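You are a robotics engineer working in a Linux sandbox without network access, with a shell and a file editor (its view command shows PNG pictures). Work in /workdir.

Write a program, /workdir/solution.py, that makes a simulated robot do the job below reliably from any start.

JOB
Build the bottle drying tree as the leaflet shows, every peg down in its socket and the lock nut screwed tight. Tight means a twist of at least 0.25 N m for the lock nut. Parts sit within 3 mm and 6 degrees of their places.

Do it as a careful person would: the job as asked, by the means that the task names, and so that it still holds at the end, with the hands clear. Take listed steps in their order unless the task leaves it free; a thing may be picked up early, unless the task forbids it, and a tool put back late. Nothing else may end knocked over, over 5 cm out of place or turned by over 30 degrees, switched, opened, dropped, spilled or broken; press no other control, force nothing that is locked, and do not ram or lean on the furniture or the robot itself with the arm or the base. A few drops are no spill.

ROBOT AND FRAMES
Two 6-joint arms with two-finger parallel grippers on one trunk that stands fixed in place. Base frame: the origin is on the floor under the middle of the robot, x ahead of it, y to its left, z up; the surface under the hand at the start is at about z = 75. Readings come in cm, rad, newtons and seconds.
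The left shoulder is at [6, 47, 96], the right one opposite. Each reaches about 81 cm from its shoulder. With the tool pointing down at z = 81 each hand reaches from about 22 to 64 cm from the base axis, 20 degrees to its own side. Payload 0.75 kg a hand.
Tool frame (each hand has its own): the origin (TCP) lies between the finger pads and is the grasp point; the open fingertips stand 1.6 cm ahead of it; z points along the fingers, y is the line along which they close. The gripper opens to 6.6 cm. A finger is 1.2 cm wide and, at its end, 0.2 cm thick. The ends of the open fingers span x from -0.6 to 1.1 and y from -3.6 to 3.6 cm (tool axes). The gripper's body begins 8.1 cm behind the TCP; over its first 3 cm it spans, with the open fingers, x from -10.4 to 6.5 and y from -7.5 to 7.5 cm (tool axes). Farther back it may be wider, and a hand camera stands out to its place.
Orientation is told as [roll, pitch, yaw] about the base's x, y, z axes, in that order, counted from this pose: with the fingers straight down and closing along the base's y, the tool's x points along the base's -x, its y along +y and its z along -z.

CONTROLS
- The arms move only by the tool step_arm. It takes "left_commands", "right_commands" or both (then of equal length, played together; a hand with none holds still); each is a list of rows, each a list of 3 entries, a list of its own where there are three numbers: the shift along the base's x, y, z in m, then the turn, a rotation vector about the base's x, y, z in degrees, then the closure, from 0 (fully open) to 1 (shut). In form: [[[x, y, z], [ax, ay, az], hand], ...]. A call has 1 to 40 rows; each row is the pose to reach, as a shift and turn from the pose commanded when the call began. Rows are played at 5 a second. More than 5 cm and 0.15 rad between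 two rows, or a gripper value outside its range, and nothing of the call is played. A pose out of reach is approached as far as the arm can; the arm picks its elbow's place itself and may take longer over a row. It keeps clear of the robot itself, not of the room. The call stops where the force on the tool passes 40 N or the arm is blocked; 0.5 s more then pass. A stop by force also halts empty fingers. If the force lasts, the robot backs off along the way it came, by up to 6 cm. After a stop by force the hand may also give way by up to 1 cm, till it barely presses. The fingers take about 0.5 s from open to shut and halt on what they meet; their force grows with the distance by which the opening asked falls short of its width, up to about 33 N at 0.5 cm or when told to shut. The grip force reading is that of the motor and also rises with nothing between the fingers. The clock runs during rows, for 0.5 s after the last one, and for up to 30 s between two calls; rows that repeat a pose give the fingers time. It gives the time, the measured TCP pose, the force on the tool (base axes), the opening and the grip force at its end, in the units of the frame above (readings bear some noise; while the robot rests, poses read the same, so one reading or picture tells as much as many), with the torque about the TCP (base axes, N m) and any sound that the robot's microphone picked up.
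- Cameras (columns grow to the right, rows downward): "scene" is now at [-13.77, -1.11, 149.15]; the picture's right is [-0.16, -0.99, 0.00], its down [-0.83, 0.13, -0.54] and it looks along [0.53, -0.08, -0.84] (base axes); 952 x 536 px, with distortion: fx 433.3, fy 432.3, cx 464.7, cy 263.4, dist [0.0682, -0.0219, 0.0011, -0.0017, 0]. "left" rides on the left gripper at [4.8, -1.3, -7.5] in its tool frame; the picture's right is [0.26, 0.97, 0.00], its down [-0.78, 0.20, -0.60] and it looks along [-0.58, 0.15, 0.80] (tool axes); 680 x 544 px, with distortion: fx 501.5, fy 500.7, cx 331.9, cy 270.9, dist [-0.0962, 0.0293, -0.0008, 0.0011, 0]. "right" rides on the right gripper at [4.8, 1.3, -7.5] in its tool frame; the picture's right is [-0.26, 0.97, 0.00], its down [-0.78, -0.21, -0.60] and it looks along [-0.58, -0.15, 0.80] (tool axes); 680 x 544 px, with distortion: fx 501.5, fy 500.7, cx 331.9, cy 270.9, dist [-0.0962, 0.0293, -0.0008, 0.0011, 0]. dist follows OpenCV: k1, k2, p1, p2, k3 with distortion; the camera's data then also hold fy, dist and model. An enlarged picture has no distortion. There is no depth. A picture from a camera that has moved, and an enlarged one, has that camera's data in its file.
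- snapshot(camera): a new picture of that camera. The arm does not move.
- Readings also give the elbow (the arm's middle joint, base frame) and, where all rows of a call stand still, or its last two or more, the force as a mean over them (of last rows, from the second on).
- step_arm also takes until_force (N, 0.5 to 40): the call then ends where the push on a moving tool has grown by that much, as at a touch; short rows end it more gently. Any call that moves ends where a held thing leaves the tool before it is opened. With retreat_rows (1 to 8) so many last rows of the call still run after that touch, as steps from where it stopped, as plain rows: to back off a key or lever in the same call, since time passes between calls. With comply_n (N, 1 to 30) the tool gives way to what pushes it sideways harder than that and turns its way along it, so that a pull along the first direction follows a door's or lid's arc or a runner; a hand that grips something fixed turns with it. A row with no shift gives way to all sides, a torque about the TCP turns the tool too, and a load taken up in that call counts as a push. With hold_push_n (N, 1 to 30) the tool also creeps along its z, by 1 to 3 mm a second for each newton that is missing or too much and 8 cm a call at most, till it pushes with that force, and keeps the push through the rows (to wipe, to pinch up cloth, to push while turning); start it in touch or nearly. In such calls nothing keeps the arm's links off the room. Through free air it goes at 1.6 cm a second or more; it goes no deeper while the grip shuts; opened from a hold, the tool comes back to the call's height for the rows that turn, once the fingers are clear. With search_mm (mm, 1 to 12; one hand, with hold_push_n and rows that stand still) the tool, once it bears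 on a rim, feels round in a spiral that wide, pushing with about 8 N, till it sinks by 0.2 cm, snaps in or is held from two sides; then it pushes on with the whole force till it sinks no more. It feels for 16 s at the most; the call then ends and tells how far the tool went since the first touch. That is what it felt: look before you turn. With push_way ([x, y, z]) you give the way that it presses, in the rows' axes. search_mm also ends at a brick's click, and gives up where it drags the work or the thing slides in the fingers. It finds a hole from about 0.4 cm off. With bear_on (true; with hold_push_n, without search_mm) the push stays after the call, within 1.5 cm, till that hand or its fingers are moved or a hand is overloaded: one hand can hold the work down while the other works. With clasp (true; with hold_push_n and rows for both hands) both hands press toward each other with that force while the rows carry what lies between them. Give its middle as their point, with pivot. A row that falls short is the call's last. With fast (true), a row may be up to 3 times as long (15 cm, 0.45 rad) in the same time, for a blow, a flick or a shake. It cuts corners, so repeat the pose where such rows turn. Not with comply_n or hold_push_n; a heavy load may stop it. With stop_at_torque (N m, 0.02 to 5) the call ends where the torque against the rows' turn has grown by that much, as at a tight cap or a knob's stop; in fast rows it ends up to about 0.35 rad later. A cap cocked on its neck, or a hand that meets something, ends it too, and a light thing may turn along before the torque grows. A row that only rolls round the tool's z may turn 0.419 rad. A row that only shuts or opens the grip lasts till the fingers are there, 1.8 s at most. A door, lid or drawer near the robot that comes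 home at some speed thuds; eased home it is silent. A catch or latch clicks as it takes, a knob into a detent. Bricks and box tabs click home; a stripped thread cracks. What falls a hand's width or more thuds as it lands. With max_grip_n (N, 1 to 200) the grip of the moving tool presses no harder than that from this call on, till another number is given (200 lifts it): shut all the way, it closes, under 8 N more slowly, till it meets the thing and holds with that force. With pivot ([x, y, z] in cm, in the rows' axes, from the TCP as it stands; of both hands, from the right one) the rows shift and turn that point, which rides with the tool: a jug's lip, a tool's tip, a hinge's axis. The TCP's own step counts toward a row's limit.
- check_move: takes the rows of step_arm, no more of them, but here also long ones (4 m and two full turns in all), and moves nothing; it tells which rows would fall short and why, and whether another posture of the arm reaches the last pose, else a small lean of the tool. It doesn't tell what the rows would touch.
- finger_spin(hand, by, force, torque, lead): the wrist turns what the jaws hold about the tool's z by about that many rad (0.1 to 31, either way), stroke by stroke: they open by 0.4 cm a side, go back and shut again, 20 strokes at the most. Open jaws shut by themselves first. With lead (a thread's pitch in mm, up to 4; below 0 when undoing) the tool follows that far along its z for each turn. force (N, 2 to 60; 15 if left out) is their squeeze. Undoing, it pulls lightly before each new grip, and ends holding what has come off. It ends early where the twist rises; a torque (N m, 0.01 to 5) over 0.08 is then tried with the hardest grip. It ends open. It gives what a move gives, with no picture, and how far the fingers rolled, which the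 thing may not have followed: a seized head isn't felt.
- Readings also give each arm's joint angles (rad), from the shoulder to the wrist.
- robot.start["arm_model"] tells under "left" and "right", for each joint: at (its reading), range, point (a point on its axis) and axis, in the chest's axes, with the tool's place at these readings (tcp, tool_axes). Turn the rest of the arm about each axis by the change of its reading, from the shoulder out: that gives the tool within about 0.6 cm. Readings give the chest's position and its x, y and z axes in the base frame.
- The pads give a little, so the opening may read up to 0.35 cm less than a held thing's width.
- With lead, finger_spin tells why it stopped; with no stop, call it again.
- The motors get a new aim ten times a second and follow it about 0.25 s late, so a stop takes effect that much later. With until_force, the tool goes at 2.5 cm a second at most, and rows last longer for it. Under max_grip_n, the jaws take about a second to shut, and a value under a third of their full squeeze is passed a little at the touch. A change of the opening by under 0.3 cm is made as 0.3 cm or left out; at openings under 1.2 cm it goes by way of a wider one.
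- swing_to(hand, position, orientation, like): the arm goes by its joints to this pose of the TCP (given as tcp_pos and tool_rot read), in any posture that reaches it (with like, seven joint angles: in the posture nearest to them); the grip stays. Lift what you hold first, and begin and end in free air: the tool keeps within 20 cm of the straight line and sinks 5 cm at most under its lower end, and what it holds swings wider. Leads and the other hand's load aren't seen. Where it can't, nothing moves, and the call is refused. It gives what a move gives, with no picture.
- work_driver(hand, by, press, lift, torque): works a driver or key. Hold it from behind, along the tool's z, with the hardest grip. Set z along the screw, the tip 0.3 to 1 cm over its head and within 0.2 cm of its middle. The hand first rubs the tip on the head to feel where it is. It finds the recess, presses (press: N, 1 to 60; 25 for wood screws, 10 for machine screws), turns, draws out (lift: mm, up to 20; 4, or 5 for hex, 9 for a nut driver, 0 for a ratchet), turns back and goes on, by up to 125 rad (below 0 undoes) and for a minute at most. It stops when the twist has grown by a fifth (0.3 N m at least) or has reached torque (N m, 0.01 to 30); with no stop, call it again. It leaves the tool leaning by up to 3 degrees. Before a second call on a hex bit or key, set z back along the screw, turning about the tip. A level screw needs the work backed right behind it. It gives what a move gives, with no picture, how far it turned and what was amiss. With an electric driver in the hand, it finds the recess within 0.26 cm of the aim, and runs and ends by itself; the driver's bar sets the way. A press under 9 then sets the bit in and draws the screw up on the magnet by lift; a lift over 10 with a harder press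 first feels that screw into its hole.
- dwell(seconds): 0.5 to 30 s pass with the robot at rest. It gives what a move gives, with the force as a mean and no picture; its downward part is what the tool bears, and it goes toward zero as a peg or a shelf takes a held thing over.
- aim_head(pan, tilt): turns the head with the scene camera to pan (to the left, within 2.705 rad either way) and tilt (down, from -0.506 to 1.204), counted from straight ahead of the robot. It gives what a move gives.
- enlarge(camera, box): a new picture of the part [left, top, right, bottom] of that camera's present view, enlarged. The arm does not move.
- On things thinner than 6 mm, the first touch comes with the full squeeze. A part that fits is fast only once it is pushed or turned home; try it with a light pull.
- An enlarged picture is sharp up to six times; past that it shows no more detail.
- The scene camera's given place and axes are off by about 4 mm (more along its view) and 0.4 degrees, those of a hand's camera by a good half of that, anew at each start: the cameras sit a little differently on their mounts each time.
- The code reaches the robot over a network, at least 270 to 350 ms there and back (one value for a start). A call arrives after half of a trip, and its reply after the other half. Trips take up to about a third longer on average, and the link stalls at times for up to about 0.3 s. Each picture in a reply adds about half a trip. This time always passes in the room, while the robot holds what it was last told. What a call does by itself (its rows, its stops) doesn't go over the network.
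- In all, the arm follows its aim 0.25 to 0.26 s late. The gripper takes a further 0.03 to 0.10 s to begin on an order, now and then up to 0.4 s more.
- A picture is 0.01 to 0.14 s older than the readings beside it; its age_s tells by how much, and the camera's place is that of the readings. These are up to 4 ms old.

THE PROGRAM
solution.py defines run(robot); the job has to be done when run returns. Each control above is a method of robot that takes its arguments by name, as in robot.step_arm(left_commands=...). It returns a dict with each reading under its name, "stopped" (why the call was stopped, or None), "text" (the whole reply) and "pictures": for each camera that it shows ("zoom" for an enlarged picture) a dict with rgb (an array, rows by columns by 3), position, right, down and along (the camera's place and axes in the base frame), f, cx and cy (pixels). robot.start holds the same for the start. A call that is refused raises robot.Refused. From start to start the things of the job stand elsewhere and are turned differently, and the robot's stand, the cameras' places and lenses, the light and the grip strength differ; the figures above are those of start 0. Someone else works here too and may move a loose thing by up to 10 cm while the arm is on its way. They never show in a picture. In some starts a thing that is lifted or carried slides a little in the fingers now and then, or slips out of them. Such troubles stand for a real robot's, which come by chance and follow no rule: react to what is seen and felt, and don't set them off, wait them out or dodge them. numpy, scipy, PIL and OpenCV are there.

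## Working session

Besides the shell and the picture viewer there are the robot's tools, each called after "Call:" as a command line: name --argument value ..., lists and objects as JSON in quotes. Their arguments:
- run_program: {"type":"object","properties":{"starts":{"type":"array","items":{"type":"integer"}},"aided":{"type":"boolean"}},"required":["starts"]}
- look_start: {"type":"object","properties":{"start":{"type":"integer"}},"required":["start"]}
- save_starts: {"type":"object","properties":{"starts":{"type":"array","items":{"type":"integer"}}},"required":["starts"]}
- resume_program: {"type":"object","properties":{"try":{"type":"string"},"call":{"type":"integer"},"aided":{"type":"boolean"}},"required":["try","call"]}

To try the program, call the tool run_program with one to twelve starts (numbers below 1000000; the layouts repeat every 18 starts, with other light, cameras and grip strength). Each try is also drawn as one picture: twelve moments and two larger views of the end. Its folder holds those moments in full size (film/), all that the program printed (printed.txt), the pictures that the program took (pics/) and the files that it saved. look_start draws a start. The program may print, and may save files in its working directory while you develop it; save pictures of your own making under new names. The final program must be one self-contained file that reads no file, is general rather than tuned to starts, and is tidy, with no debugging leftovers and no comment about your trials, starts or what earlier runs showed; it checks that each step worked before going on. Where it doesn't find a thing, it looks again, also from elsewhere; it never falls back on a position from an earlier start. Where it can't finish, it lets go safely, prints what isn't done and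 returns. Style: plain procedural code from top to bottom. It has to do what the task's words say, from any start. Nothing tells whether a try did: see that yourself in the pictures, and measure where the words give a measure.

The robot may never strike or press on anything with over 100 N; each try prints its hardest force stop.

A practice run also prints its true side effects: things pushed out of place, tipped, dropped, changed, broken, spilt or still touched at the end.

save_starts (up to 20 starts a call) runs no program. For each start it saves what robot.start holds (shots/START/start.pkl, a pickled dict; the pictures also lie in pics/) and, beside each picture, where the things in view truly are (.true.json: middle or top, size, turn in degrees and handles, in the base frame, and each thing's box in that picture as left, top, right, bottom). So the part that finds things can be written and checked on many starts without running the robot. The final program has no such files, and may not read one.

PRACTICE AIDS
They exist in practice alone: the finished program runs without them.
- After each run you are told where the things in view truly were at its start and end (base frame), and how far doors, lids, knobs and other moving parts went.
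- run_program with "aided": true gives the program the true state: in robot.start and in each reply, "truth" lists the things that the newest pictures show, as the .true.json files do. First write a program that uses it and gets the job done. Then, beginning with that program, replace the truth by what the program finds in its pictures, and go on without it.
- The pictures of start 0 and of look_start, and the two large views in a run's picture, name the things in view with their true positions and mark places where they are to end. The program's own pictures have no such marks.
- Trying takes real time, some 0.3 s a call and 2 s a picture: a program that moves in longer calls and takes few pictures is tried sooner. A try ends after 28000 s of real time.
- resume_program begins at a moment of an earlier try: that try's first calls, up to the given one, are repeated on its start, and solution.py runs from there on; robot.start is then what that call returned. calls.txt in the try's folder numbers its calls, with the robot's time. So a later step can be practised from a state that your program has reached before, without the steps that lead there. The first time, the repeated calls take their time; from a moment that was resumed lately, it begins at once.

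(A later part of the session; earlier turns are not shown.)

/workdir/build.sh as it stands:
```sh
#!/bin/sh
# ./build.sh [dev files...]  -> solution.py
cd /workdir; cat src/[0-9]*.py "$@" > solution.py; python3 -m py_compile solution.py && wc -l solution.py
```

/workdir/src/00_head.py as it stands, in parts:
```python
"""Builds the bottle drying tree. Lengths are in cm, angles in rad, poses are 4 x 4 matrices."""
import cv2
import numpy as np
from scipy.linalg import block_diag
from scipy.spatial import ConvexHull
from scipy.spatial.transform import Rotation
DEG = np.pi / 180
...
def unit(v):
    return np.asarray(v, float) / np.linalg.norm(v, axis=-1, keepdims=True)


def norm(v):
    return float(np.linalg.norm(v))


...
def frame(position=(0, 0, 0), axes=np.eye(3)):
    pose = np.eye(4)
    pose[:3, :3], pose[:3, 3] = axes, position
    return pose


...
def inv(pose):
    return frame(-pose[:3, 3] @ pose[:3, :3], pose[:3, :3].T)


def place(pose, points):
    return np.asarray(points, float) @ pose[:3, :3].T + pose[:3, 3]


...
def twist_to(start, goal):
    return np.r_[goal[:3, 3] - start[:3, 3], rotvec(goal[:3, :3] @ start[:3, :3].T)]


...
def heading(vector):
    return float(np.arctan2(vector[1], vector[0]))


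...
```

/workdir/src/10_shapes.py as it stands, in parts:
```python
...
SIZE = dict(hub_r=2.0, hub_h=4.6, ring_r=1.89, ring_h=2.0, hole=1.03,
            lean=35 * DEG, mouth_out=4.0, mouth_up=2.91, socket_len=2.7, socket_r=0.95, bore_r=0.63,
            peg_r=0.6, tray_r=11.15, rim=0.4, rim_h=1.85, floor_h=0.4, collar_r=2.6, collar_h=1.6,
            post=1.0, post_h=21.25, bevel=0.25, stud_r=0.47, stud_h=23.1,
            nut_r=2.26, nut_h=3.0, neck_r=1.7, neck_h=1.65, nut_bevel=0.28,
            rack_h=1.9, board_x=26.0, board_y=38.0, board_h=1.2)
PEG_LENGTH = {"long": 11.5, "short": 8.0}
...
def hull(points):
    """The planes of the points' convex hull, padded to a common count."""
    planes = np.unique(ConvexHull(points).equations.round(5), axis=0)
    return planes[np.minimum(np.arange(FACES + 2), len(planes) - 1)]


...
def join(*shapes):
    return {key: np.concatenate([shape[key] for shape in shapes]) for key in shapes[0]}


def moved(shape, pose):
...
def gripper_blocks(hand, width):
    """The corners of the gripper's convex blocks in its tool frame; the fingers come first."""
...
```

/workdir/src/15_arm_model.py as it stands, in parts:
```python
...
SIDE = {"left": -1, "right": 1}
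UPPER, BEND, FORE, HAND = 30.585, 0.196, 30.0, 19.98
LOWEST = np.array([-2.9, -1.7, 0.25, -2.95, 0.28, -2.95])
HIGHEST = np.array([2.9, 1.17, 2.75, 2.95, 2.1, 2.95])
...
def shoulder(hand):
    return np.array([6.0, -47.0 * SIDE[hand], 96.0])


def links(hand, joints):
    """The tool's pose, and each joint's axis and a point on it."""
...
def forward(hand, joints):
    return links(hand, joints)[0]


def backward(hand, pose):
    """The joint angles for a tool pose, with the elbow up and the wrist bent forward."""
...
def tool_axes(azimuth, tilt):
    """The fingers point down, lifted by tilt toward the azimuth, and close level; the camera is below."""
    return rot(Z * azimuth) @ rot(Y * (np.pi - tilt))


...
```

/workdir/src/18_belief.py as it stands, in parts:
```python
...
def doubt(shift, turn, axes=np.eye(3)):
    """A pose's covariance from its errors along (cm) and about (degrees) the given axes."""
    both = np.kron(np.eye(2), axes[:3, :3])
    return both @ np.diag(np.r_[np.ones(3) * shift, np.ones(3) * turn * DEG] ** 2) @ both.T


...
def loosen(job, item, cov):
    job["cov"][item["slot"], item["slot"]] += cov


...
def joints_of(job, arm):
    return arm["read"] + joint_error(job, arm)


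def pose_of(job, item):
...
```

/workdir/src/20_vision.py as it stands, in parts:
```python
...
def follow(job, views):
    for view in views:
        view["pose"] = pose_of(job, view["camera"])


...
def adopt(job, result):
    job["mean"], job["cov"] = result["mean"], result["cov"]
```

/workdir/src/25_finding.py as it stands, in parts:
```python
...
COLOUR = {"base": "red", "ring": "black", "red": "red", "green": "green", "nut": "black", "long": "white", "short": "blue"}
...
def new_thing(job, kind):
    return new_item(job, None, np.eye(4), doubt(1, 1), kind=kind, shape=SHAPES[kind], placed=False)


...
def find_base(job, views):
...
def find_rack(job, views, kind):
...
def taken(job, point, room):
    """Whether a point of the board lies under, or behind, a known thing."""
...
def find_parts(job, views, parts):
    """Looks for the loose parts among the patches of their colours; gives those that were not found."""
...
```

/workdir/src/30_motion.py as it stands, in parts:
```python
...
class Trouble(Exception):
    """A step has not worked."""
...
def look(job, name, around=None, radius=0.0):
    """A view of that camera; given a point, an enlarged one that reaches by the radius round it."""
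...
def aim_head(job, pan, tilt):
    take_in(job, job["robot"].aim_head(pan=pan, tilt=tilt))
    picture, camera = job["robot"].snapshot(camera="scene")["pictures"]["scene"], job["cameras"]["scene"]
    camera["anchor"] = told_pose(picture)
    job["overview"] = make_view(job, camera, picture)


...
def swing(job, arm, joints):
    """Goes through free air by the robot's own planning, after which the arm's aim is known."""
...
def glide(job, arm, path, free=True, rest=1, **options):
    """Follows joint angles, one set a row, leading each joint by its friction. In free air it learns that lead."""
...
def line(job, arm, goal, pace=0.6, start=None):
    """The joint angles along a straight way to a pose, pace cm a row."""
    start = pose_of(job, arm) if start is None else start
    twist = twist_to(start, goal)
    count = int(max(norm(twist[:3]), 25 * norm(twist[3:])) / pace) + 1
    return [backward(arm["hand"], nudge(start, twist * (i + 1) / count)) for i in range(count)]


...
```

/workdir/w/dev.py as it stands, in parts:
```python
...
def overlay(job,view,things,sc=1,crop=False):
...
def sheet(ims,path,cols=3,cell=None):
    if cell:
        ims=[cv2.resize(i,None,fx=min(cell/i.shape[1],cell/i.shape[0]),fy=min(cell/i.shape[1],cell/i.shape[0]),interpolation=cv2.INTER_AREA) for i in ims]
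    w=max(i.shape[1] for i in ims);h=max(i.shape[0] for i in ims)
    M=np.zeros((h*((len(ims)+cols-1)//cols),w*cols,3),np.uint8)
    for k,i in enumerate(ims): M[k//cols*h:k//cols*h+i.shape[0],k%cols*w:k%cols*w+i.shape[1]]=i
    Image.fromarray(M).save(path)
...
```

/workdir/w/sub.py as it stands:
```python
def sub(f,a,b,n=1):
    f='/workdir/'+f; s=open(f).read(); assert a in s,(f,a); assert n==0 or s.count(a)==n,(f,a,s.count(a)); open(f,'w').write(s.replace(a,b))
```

```bash
cd /workdir
cat > src/35_planning.py <<'E'


# ---------------------------------------------------------------- planning

PAD = np.array([0, 0, 0.7])
BLOCKS = {}


def rides_on(item, other):
    return item is not None and (item is other or rides_on(item.get("parent"), other))


def surroundings(job, arm, but=()):
    """What this arm has to keep off, and what it carries (in its tool frame), as balls."""
    balls, load, tool = [], [np.zeros((0, 4))], inv(pose_of(job, arm))
    for thing in job["things"]:
        if rides_on(thing, arm):
            load.append(moved(thing["shape"], tool @ pose_of(job, thing))["balls"][::3])
        elif not any(thing is other for other in but):
            balls.append(moved(thing["shape"], pose_of(job, thing))["balls"])
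    for other in job["arms"].values():
        if other is not arm:
            pose, _, points = links(other["hand"], joints_of(job, other))
            spots = [(0, y, -8.5) for y in (-5, 0, 5)] + [(-9, 0, -11.5), (3.5, 0, -8), (0, 0, -3), (-1, 0, -14)]
            spots = np.vstack([place(pose, spots), np.linspace(points[2], points[3], 7)])
            balls.append(np.c_[spots, np.full(len(spots), 4.0)])
    return {"hand": arm["hand"], "balls": np.vstack(balls), "load": np.vstack(load), "board": pose_of(job, job["board"])}


def floor_under(room, points):
    """The height of what lies under points: the board, the table, unknown things far out, or the robot's stand."""
    local = np.abs(place(inv(room["board"]), points))
    out = np.maximum(local[:, 0] - SIZE["board_x"], local[:, 1] - SIZE["board_y"])
    floor = room["board"][2, 3] - SIZE["board_h"] * (out > 0.4) + np.clip(1.3 * (local[:, 1] - SIZE["board_y"] - 14), 0, 24)
    return np.where(points[:, 0] < 17, np.maximum(floor, 90), floor)


def clearance(room, pose, width, loaded=False):
    """The least gap between the gripper at this pose, and perhaps its load, and the surroundings."""
    key = room["hand"], round(width, 1)
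    if key not in BLOCKS:
        blocks = gripper_blocks(*key)
        BLOCKS[key] = np.vstack(blocks), np.array([hull(block) for block in blocks])
    corners, solids = BLOCKS[key]
    corners, balls = place(pose, corners), room["balls"]
    gaps = [np.min(corners[:, 2] - floor_under(room, corners)), 6.0]
    local = place(inv(pose), balls[:, :3])
    near = np.all(np.abs(local - [-3, 0, -5]) < [14, 13, 21], axis=1)
    if near.any():
        reach = (solids[..., :3] @ local[near].T + solids[..., 3:]).max(1)
        gaps.append(np.min(reach - balls[near, 3]))
    if loaded and len(room["load"]):
        load = place(pose, room["load"][:, :3])
        gaps.append(np.min(load[:, 2] - room["load"][:, 3] - floor_under(room, load)))
        if near.any():
            gaps.append(np.min(cdist(load, balls[near, :3]) - balls[near, 3] - room["load"][:, 3:]))
    return float(min(gaps))


def ease(hand, pose):
    """How far, in rad, the arm at this pose is from the nearest of its limits."""
    joints = backward(hand, pose)
    wrist = pose[:3, 3] - HAND * pose[:3, 2] - shoulder(hand)
    short = min(UPPER + FORE - norm(wrist), norm(wrist[:2]) - 14, 0)
    return float(min(np.min(joints - LOWEST), np.min(HIGHEST - joints))) + short / 10


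def merit(room, pose, width, needed=0.25):
    """Rates a pose by its reach and clearance: 0 where both are ample, below -10 where it can't be taken."""
    reach = ease(room["hand"], pose)
    if reach < 0:
        return -20 + 10 * reach
    gap = clearance(room, pose, width) - needed
    return -20 + gap if gap < 0 else -2 * np.exp(-reach / 0.12) - 2 * np.exp(-gap / 0.4)


def arc(start, goal, first, last, count):
    """Joint angles from start to goal, easing in and out, with the shoulder drawn up on the way."""
    t = np.linspace(0, 1, count + 1)[1:, None]
    lift = 3 * t * (1 - t) * ((1 - t) * first + t * last)
    return start + (3 - 2 * t) * t * t * (goal - start) - lift * np.eye(6)[1]


def travel(job, arm, goal):
    """Takes the tool to a pose by the lowest arc that is clear."""
    hand, room = arm["hand"], surroundings(job, arm)
    if ease(hand, goal) < -0.1:
        raise Trouble(f"a pose is out of the {hand} arm's reach")
    start, end = joints_of(job, arm), backward(hand, goal)
    wanted = min(2.5, *(clearance(room, forward(hand, joints), arm["width"], True) - 0.1 for joints in (start, end)))
    best = -np.inf
    for lifts in sorted(itertools.product((0, 0.12, 0.3, 0.55, 0.9), repeat=2), key=sum):
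        poses = [forward(hand, joints) for joints in (start, *arc(start, end, *lifts, 10))]
        steps = [twist_to(a, b) for a, b in zip(poses, poses[1:])]
        count = int(10 * max(max(norm(step[:3]) / 3.6, norm(step[3:]) / 0.12) for step in steps)) + 3
        path = arc(start, end, *lifts, 2 * count)
        gap = min(clearance(room, forward(hand, joints), arm["width"], True) for joints in path)
        if gap > best and path[:, 1].min() > LOWEST[1]:
            best, chosen = gap, path[1::2]
        if best >= wanted:
            break
    if best < min(wanted, 0.4):
        raise Trouble(f"there is no clear way for the {hand} arm")
    glide(job, arm, chosen)


def go(job, arm, goal, pace=0.6, **options):
    glide(job, arm, line(job, arm, goal, pace), **options)


def rest_pose(hand):
    return frame([28, -56 * SIDE[hand], 108], tool_axes(-0.4 * SIDE[hand], 0))
E
sed -i 's/^from scipy.spatial import ConvexHull/from scipy.spatial import ConvexHull\nfrom scipy.spatial.distance import cdist/; s/^import cv2/import itertools\n\nimport cv2/' src/00_head.py
sed -i 's/LOWEST = np.array(\[-2.9, -1.7, 0.25/LOWEST = np.array([-2.9, -1.7, 0.48/' src/15_arm_model.py
cat > src/40_steps.py <<'E'


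# ---------------------------------------------------------------- looking

def is_part(thing):
    return thing["kind"] in COLOUR


def observe(job, names, point=None, radius=7.0):
    """Takes a picture with each camera and fits all parts to them; the scene camera enlarges round the point."""
    views = [look(job, name, point if name == "scene" else None, radius) for name in names]
    parts = [thing for thing in job["things"] if is_part(thing)]
    held = [thing for thing in parts if "hand" in thing["parent"]]
    standing = [thing for thing in parts if "hand" not in thing["parent"]]
    result = fit(job, views, [standing] + [[thing] for thing in held])
    met = sum(thing["match"] * thing["seen"] for thing in parts) / max(1, sum(thing["seen"] for thing in parts))
    if met > 0.5 and result["surprise"] < 80:
        adopt(job, result)
        return True
    return False


def survey(job):
    for hand, arm in job["arms"].items():
        swing(job, arm, backward(hand, rest_pose(hand)))
    aim_head(job, -0.1, 0.8)
    find_base(job, [job["overview"]])
    board = pose_of(job, job["board"])
    views = [look(job, "scene", place(board, [-7, y, 3]), 23) for y in (-27, 0, 25)]
    loosen(job, job["base"], doubt([0.3, 0.3, 0], [0, 0, 5]))
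    adopt(job, fit(job, views, [[job["base"]]]))
    for kind in PEG_LENGTH:
        find_rack(job, views, kind)
    missing = find_parts(job, views, [new_thing(job, kind) for kind in ("ring", "ring", "ring", "red", "red", "green", "nut")])
    if missing:
        raise Trouble("not found: " + ", ".join(part["kind"] for part in missing))


def gaze(job, arm, point, azimuth, tilt, distance):
    """The tool pose that puts a point into the open part of the hand camera's view."""
    axes = tool_axes(azimuth, tilt)
    lens = job["cameras"][arm["hand"]]["anchor"][:3, 3]
    return frame(point - axes @ (lens + distance * unit([-0.5, -0.1 * SIDE[arm["hand"]], 0.86])), axes)


def calibrate(job, arm):
    """Learns the arm's joint errors from views of the base in different postures."""
    point = pose_of(job, job["base"])[:3, 3] + 9 * Z
    toward = heading(point - shoulder(arm["hand"]))
    for turn, tilt in ((0, 15), (-28, 25), (28, 25)):
        travel(job, arm, gaze(job, arm, point, toward + turn * DEG, tilt * DEG, 36))
        if not observe(job, [arm["hand"]]):
            raise Trouble(f"the {arm['hand']} camera does not find the base")
E
cat > w/debug.py <<'E'


# ======== development only
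import pickle, time, os
np.set_printoptions(precision=2,suppress=True,linewidth=200)
LOG=open('log.txt','w'); T0=time.time(); DBG={'n':0,'job':None}
def log(*a):
    j=DBG['job']; print('[%5.0f %5.0f]'%(j['reply']['time_s'] if j else 0,time.time()-T0),*a,file=LOG,flush=True)
_new_job=new_job
def new_job(robot):
    DBG['job']=_new_job(robot); return DBG['job']
def lean(job):
    return {k:v for k,v in job.items() if k not in('robot','overview','reply')}
_look=look; _fit=fit; _observe=observe
def fit(job,views,groups,**k):
    if not DBG.get('obs'): return _fit(job,views,groups,**k)
    DBG['n']+=1; n=DBG['n']; things=[t for g in groups for t in g]
    shapes=[t.pop('shape') for t in job['things']]
    pickle.dump((lean(job),[{k:v for k,v in w.items() if k in('camera','rgb','focal','centre','dist','screens','pose')} for w in views],groups),open('f%03d.pkl'%n,'wb'))
    for t,s in zip(job['things'],shapes): t['shape']=s
    before=[pose_of(job,t) for t in things]; cam=[v['pose'] for v in views]
    r=_fit(job,views,groups,**k); m=job['mean']; job['mean']=r['mean']; follow(job,views); o=[]
    for t,b in zip(things,before):
        if t['seen']>150:
            d=twist_to(b,pose_of(job,t)); o.append('%s %.2f/%d'%(t['kind'],t['match'],t['seen'])+(' d%.2f,%.1f'%(norm(d[:3]),norm(d[3:])/DEG) if norm(d[:3])>.1 or norm(d[3:])>.02 else ''))
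    log('fit',n,'surprise %.1f'%r['surprise'],'cam',' '.join('%.2f,%.2f'%(norm(twist_to(c,v['pose'])[:3]),norm(twist_to(c,v['pose'])[3:])/DEG) for c,v in zip(cam,views)),'|',' '.join(o))
    job['mean']=m; follow(job,views)
    return r
def observe(job,*a,**k):
    DBG['obs']=1
    try: r=_observe(job,*a,**k)
    finally: DBG['obs']=0
    if not r: log('  REJECTED')
    return r
def status(job,arm,goal=None,tag=''):
    h=arm['hand']; r=job['reply']; p=pose_of(job,arm)
    log(tag,h,'tcp',p[:3,3],'' if goal is None else 'miss %s %s'%(twist_to(goal,p)[:3],twist_to(goal,p)[3:]/DEG),'F',r[h+'_force'],'M',r[h+'_moment'],'w',arm['width'],r[h+'_gripper_force'])
def traced(name):
    f=globals()[name]
    def g(job,*a,**k):
        r=f(job,*a,**k); arm=next((x for x in a if isinstance(x,dict) and 'hand' in x),None); goal=next((x for x in a if isinstance(x,np.ndarray) and x.shape==(4,4)),None)
        if arm is not None: status(job,arm,goal,name+('' if r is None else ' %s'%np.round(r,2)))
        return r
    globals()[name]=g
for _n in ('travel','go','settle','set_grip'): traced(_n)
E
cat > w/e5.py <<'E'
def run(robot):
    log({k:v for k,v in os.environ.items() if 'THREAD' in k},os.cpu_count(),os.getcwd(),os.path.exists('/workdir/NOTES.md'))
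    job=new_job(robot); survey(job); log('survey')
    for h in ('right','left'):
        arm=job['arms'][h]; calibrate(job,arm)
        b=pose_of(job,job['base'])[:3,3]; toward=heading(b-shoulder(h))
        for z,turn,tilt,d in ((20,0,40,16),(20,-30,45,18),(20,30,45,18),(4,10,30,24),(12,-10,42,30)):
            try: travel(job,arm,gaze(job,arm,b+z*Z,toward+turn*DEG,tilt*DEG,d))
            except Trouble as e: log(e); continue
            observe(job,[h])
        if h=='right':
            nut=[t for t in job['things'] if t['kind']=='nut'][0]; p=pose_of(job,nut)[:3,3]
            for turn,tilt in ((0,10),(25,35),(-25,35)):
                try: travel(job,arm,gaze(job,arm,p+Z,heading(p-shoulder(h))+turn*DEG,tilt*DEG,17))
                except Trouble as e: log(e); continue
                observe(job,[h])
        travel(job,arm,rest_pose(h))
        log(h,job['mean'][arm['offset']]/DEG,np.sqrt(np.diag(job['cov'])[arm['offset']])/DEG,job['mean'][job['cameras'][h]['slot']])
    for z,r in ((20,7),(3,12)): observe(job,['scene'],b+z*Z,r)
    observe(job,['scene'],p,5)
E
./build.sh w/debug.py w/e5.py
```

```text
1185 solution.py
```

Call:
run_program --starts '[1,2]'

```text
start 1: the program crashed; ended at 81 s after 33 calls; force stops 0; side effects: none; picture: runs/008_start1/film.png
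truly, at the start (base frame, cm): spacer ring middle [31.1, -12.2, 77.2], turned -19.0 degrees; peg hub middle [54.0, -24.8, 78.5], turned -90.0 degrees; long peg middle [49.0, 29.2, 81.9], turned -90.0 degrees; long peg middle [49.0, 24.8, 81.9], turned -90.0 degrees; long peg middle [49.0, 20.4, 81.9], turned -90.0 degrees; long peg middle [49.0, 16.0, 81.9], turned -90.0 degrees; spacer ring middle [45.5, -25.6, 77.2], turned -110.0 degrees; peg hub middle [52.8, -40.6, 78.5], turned -134.0 degrees; long peg middle [54.5, 29.2, 81.9], turned -90.0 degrees; long peg middle [54.5, 24.8, 81.9], turned -90.0 degrees; long peg middle [54.5, 20.4, 81.9], turned -90.0 degrees; long peg middle [54.5, 16.0, 81.9], turned -90.0 degrees; spacer ring middle [30.2, -31.5, 77.2], turned 123.0 degrees; peg hub middle [36.7, -42.2, 78.5], turned 93.0 degrees; short peg middle [39.5, 29.2, 80.2], turned -90.0 degrees; short peg middle [39.5, 24.8, 80.2], turned -90.0 degrees
truly, at the end (base frame, cm): spacer ring middle [31.1, -12.2, 77.2], turned -19.0 degrees; peg hub middle [54.0, -24.8, 78.5], turned -90.0 degrees; long peg middle [49.0, 29.2, 81.9], turned -90.0 degrees; long peg middle [49.0, 24.8, 81.9], turned -90.0 degrees; long peg middle [49.0, 20.4, 81.9], turned -90.0 degrees; long peg middle [49.0, 16.0, 81.9], turned -90.0 degrees; spacer ring middle [45.5, -25.6, 77.2], turned -110.0 degrees; peg hub middle [52.8, -40.6, 78.5], turned -134.0 degrees; long peg middle [54.5, 29.2, 81.9], turned -90.0 degrees; long peg middle [54.5, 24.8, 81.9], turned -90.0 degrees; long peg middle [54.5, 20.4, 81.9], turned -90.0 degrees; long peg middle [54.5, 16.0, 81.9], turned -90.0 degrees; spacer ring middle [30.2, -31.5, 77.2], turned 123.0 degrees; peg hub middle [36.7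, -42.2, 78.5], turned 93.0 degrees; short peg middle [39.5, 29.2, 80.2], turned -90.0 degrees; short peg middle [39.5, 24.8, 80.2], turned -90.0 degrees
Traceback (most recent call last):
  File "solution.py", line 1170, in run
    arm=job['arms'][h]; calibrate(job,arm)
                        ~~~~~~~~~^^^^^^^^^
  File "solution.py", line 1120, in calibrate
    raise Trouble(f"the {arm['hand']} camera does not find the base")
<run_path>.Trouble: the left camera does not find the base

start 2: the program ran to its end; ended at 116 s after 50 calls; force stops 0; side effects: none; picture: runs/008_start2/film.png
truly, at the start (base frame, cm): spacer ring middle [52.2, -29.7, 77.2], turned 97.0 degrees; peg hub middle [71.0, -41.2, 78.5], turned -6.0 degrees; long peg middle [59.0, 29.2, 81.9], turned -90.0 degrees; long peg middle [59.0, 24.8, 81.9], turned -90.0 degrees; long peg middle [59.0, 20.4, 81.9], turned -90.0 degrees; long peg middle [59.0, 16.0, 81.9], turned -90.0 degrees; spacer ring middle [59.5, -21.8, 77.2], turned 98.0 degrees; peg hub middle [58.0, -46.8, 77.3], turned -5.0 degrees; long peg middle [64.5, 29.2, 81.9], turned -90.0 degrees; long peg middle [64.5, 24.8, 81.9], turned -90.0 degrees; long peg middle [64.5, 20.4, 81.9], turned -90.0 degrees; long peg middle [64.5, 16.0, 81.9], turned -90.0 degrees; spacer ring middle [60.6, -33.1, 77.2], turned -1.0 degrees; peg hub middle [43.5, -42.2, 78.5], turned 48.0 degrees; short peg middle [49.5, 29.2, 80.2], turned -90.0 degrees; short peg middle [49.5, 24.8, 80.2], turned -90.0 degrees
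truly, at the end (base frame, cm): spacer ring middle [52.2, -29.7, 77.2], turned 97.0 degrees; peg hub middle [71.0, -41.2, 78.5], turned -6.0 degrees; long peg middle [59.0, 29.2, 81.9], turned -90.0 degrees; long peg middle [59.0, 24.8, 81.9], turned -90.0 degrees; long peg middle [59.0, 20.4, 81.9], turned -90.0 degrees; long peg middle [59.0, 16.0, 81.9], turned -90.0 degrees; spacer ring middle [59.5, -21.8, 77.2], turned 98.0 degrees; peg hub middle [58.0, -46.8, 77.3], turned -5.0 degrees; long peg middle [64.5, 29.2, 81.9], turned -90.0 degrees; long peg middle [64.5, 24.8, 81.9], turned -90.0 degrees; long peg middle [64.5, 20.4, 81.9], turned -90.0 degrees; long peg middle [64.5, 16.0, 81.9], turned -90.0 degrees; spacer ring middle [60.6, -33.1, 77.2], turned -1.0 degrees; peg hub middle [43.5, -42.2, 78.5], turned 48.0 degrees; short peg middle [49.5, 29.2, 80.2], turned -90.0 degrees; short peg middle [49.5, 24.8, 80.2], turned -90.0 degrees
```

```bash
cd /workdir; export OMP_NUM_THREADS=1; cat >> w/dev.py <<'E'
def loadfit(run,n):
    job,views,groups=pickle.load(open(f'/workdir/runs/{run}/f{n:03d}.pkl','rb'))
    for t in job['things']: t['shape']=SHAPES[t['kind']]
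    for v in views: v['soft']=cv2.GaussianBlur(v['rgb'].astype(np.float32),(0,0),0.9)
    return job,views,groups
E
cat > w/rf.py <<'E'
# rf.py run n [n..] : replay fits; overlay before/after
exec(open('w/dev.py').read())
ims=[]; both=os.environ.get('BOTH'); crop=bool(os.environ.get('CROP'))
for n in sys.argv[2:]:
    job,views,groups=loadfit(sys.argv[1],int(n)); T=[t for g in groups for t in g]
    if both: ims+=[overlay(job,v,T,crop=crop) for v in views]
    t0=time.time(); r=fit(job,views,groups); adopt(job,r); print(n,'%.1fs'%(time.time()-t0),'surprise %.1f'%r['surprise'],' '.join('%s %.2f/%d'%(t['kind'],t['match'],t['seen']) for t in T if t['seen']>150))
    ims+=[overlay(job,v,T,crop=crop) for v in views]
sheet(ims,'w/a.png',int(os.environ.get('COLS',2)),int(os.environ.get('CELL',700)))
E
BOTH=1 python3 w/rf.py 008_start1 12 1
```

```text
12 0.6s surprise 4.7 base 0.57/3162 long 0.02/261 long 0.05/223 ring 0.69/417 ring 0.37/267 red 0.56/671 green 0.40/580
1 0.6s surprise 21.1 base 0.90/3059 long 0.89/187 long 0.93/186 long 0.93/182 ring 0.59/357 red 0.72/933 nut 0.42/493
```

View /workdir/w/a.png

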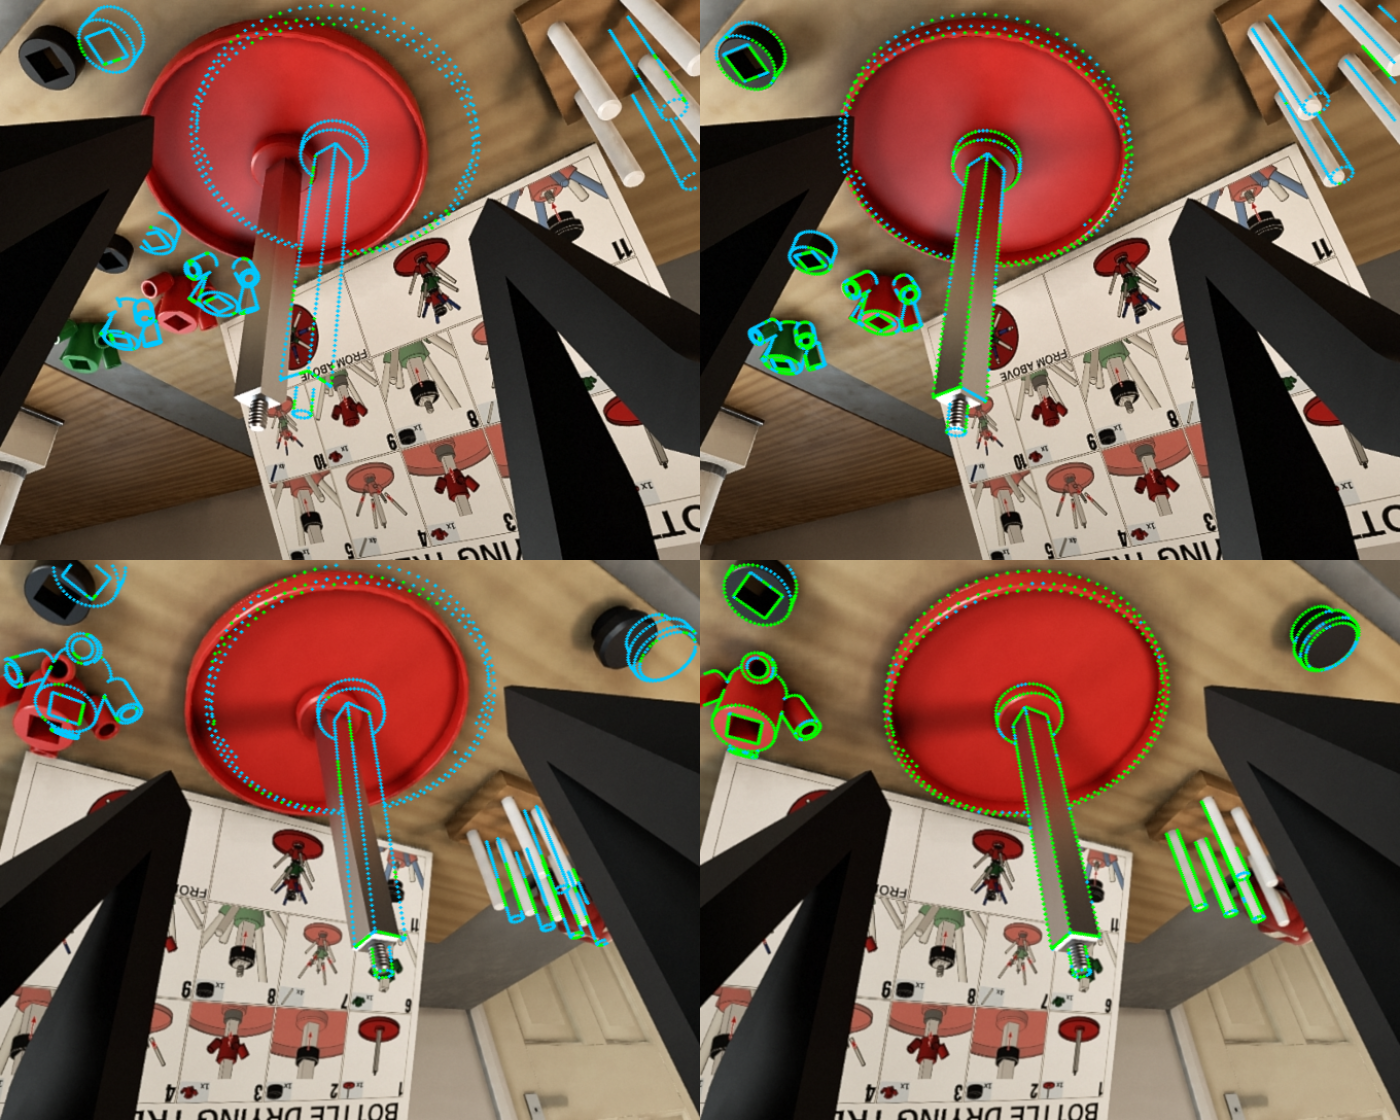

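```bash
cd /workdir && wc -l src/*.py w/*.py && cat build.sh
```

```text
   76 src/00_head.py
  164 src/10_shapes.py
   61 src/15_arm_model.py
   74 src/18_belief.py
  243 src/20_vision.py
  205 src/25_finding.py
  132 src/30_motion.py
  112 src/35_planning.py
   53 src/40_steps.py
   27 w/an2.py
   12 w/an3.py
   47 w/an4.py
   22 w/an5.py
   22 w/cam.py
   45 w/debug.py
   18 w/det.py
   42 w/dev.py
   34 w/dims.py
   29 w/dims2.py
   12 w/e1.py
   30 w/e2.py
   22 w/e3.py
   30 w/e4.py
   20 w/e5.py
   56 w/lib0.py
   12 w/mont.py
    9 w/rf.py
    2 w/sub.py
    8 w/t.py
 1619 total
#!/bin/sh
# ./build.sh [dev files...]  -> solution.py
cd /workdir; cat src/[0-9]*.py "$@" > solution.py; python3 -m py_compile solution.py && wc -l solution.py
```

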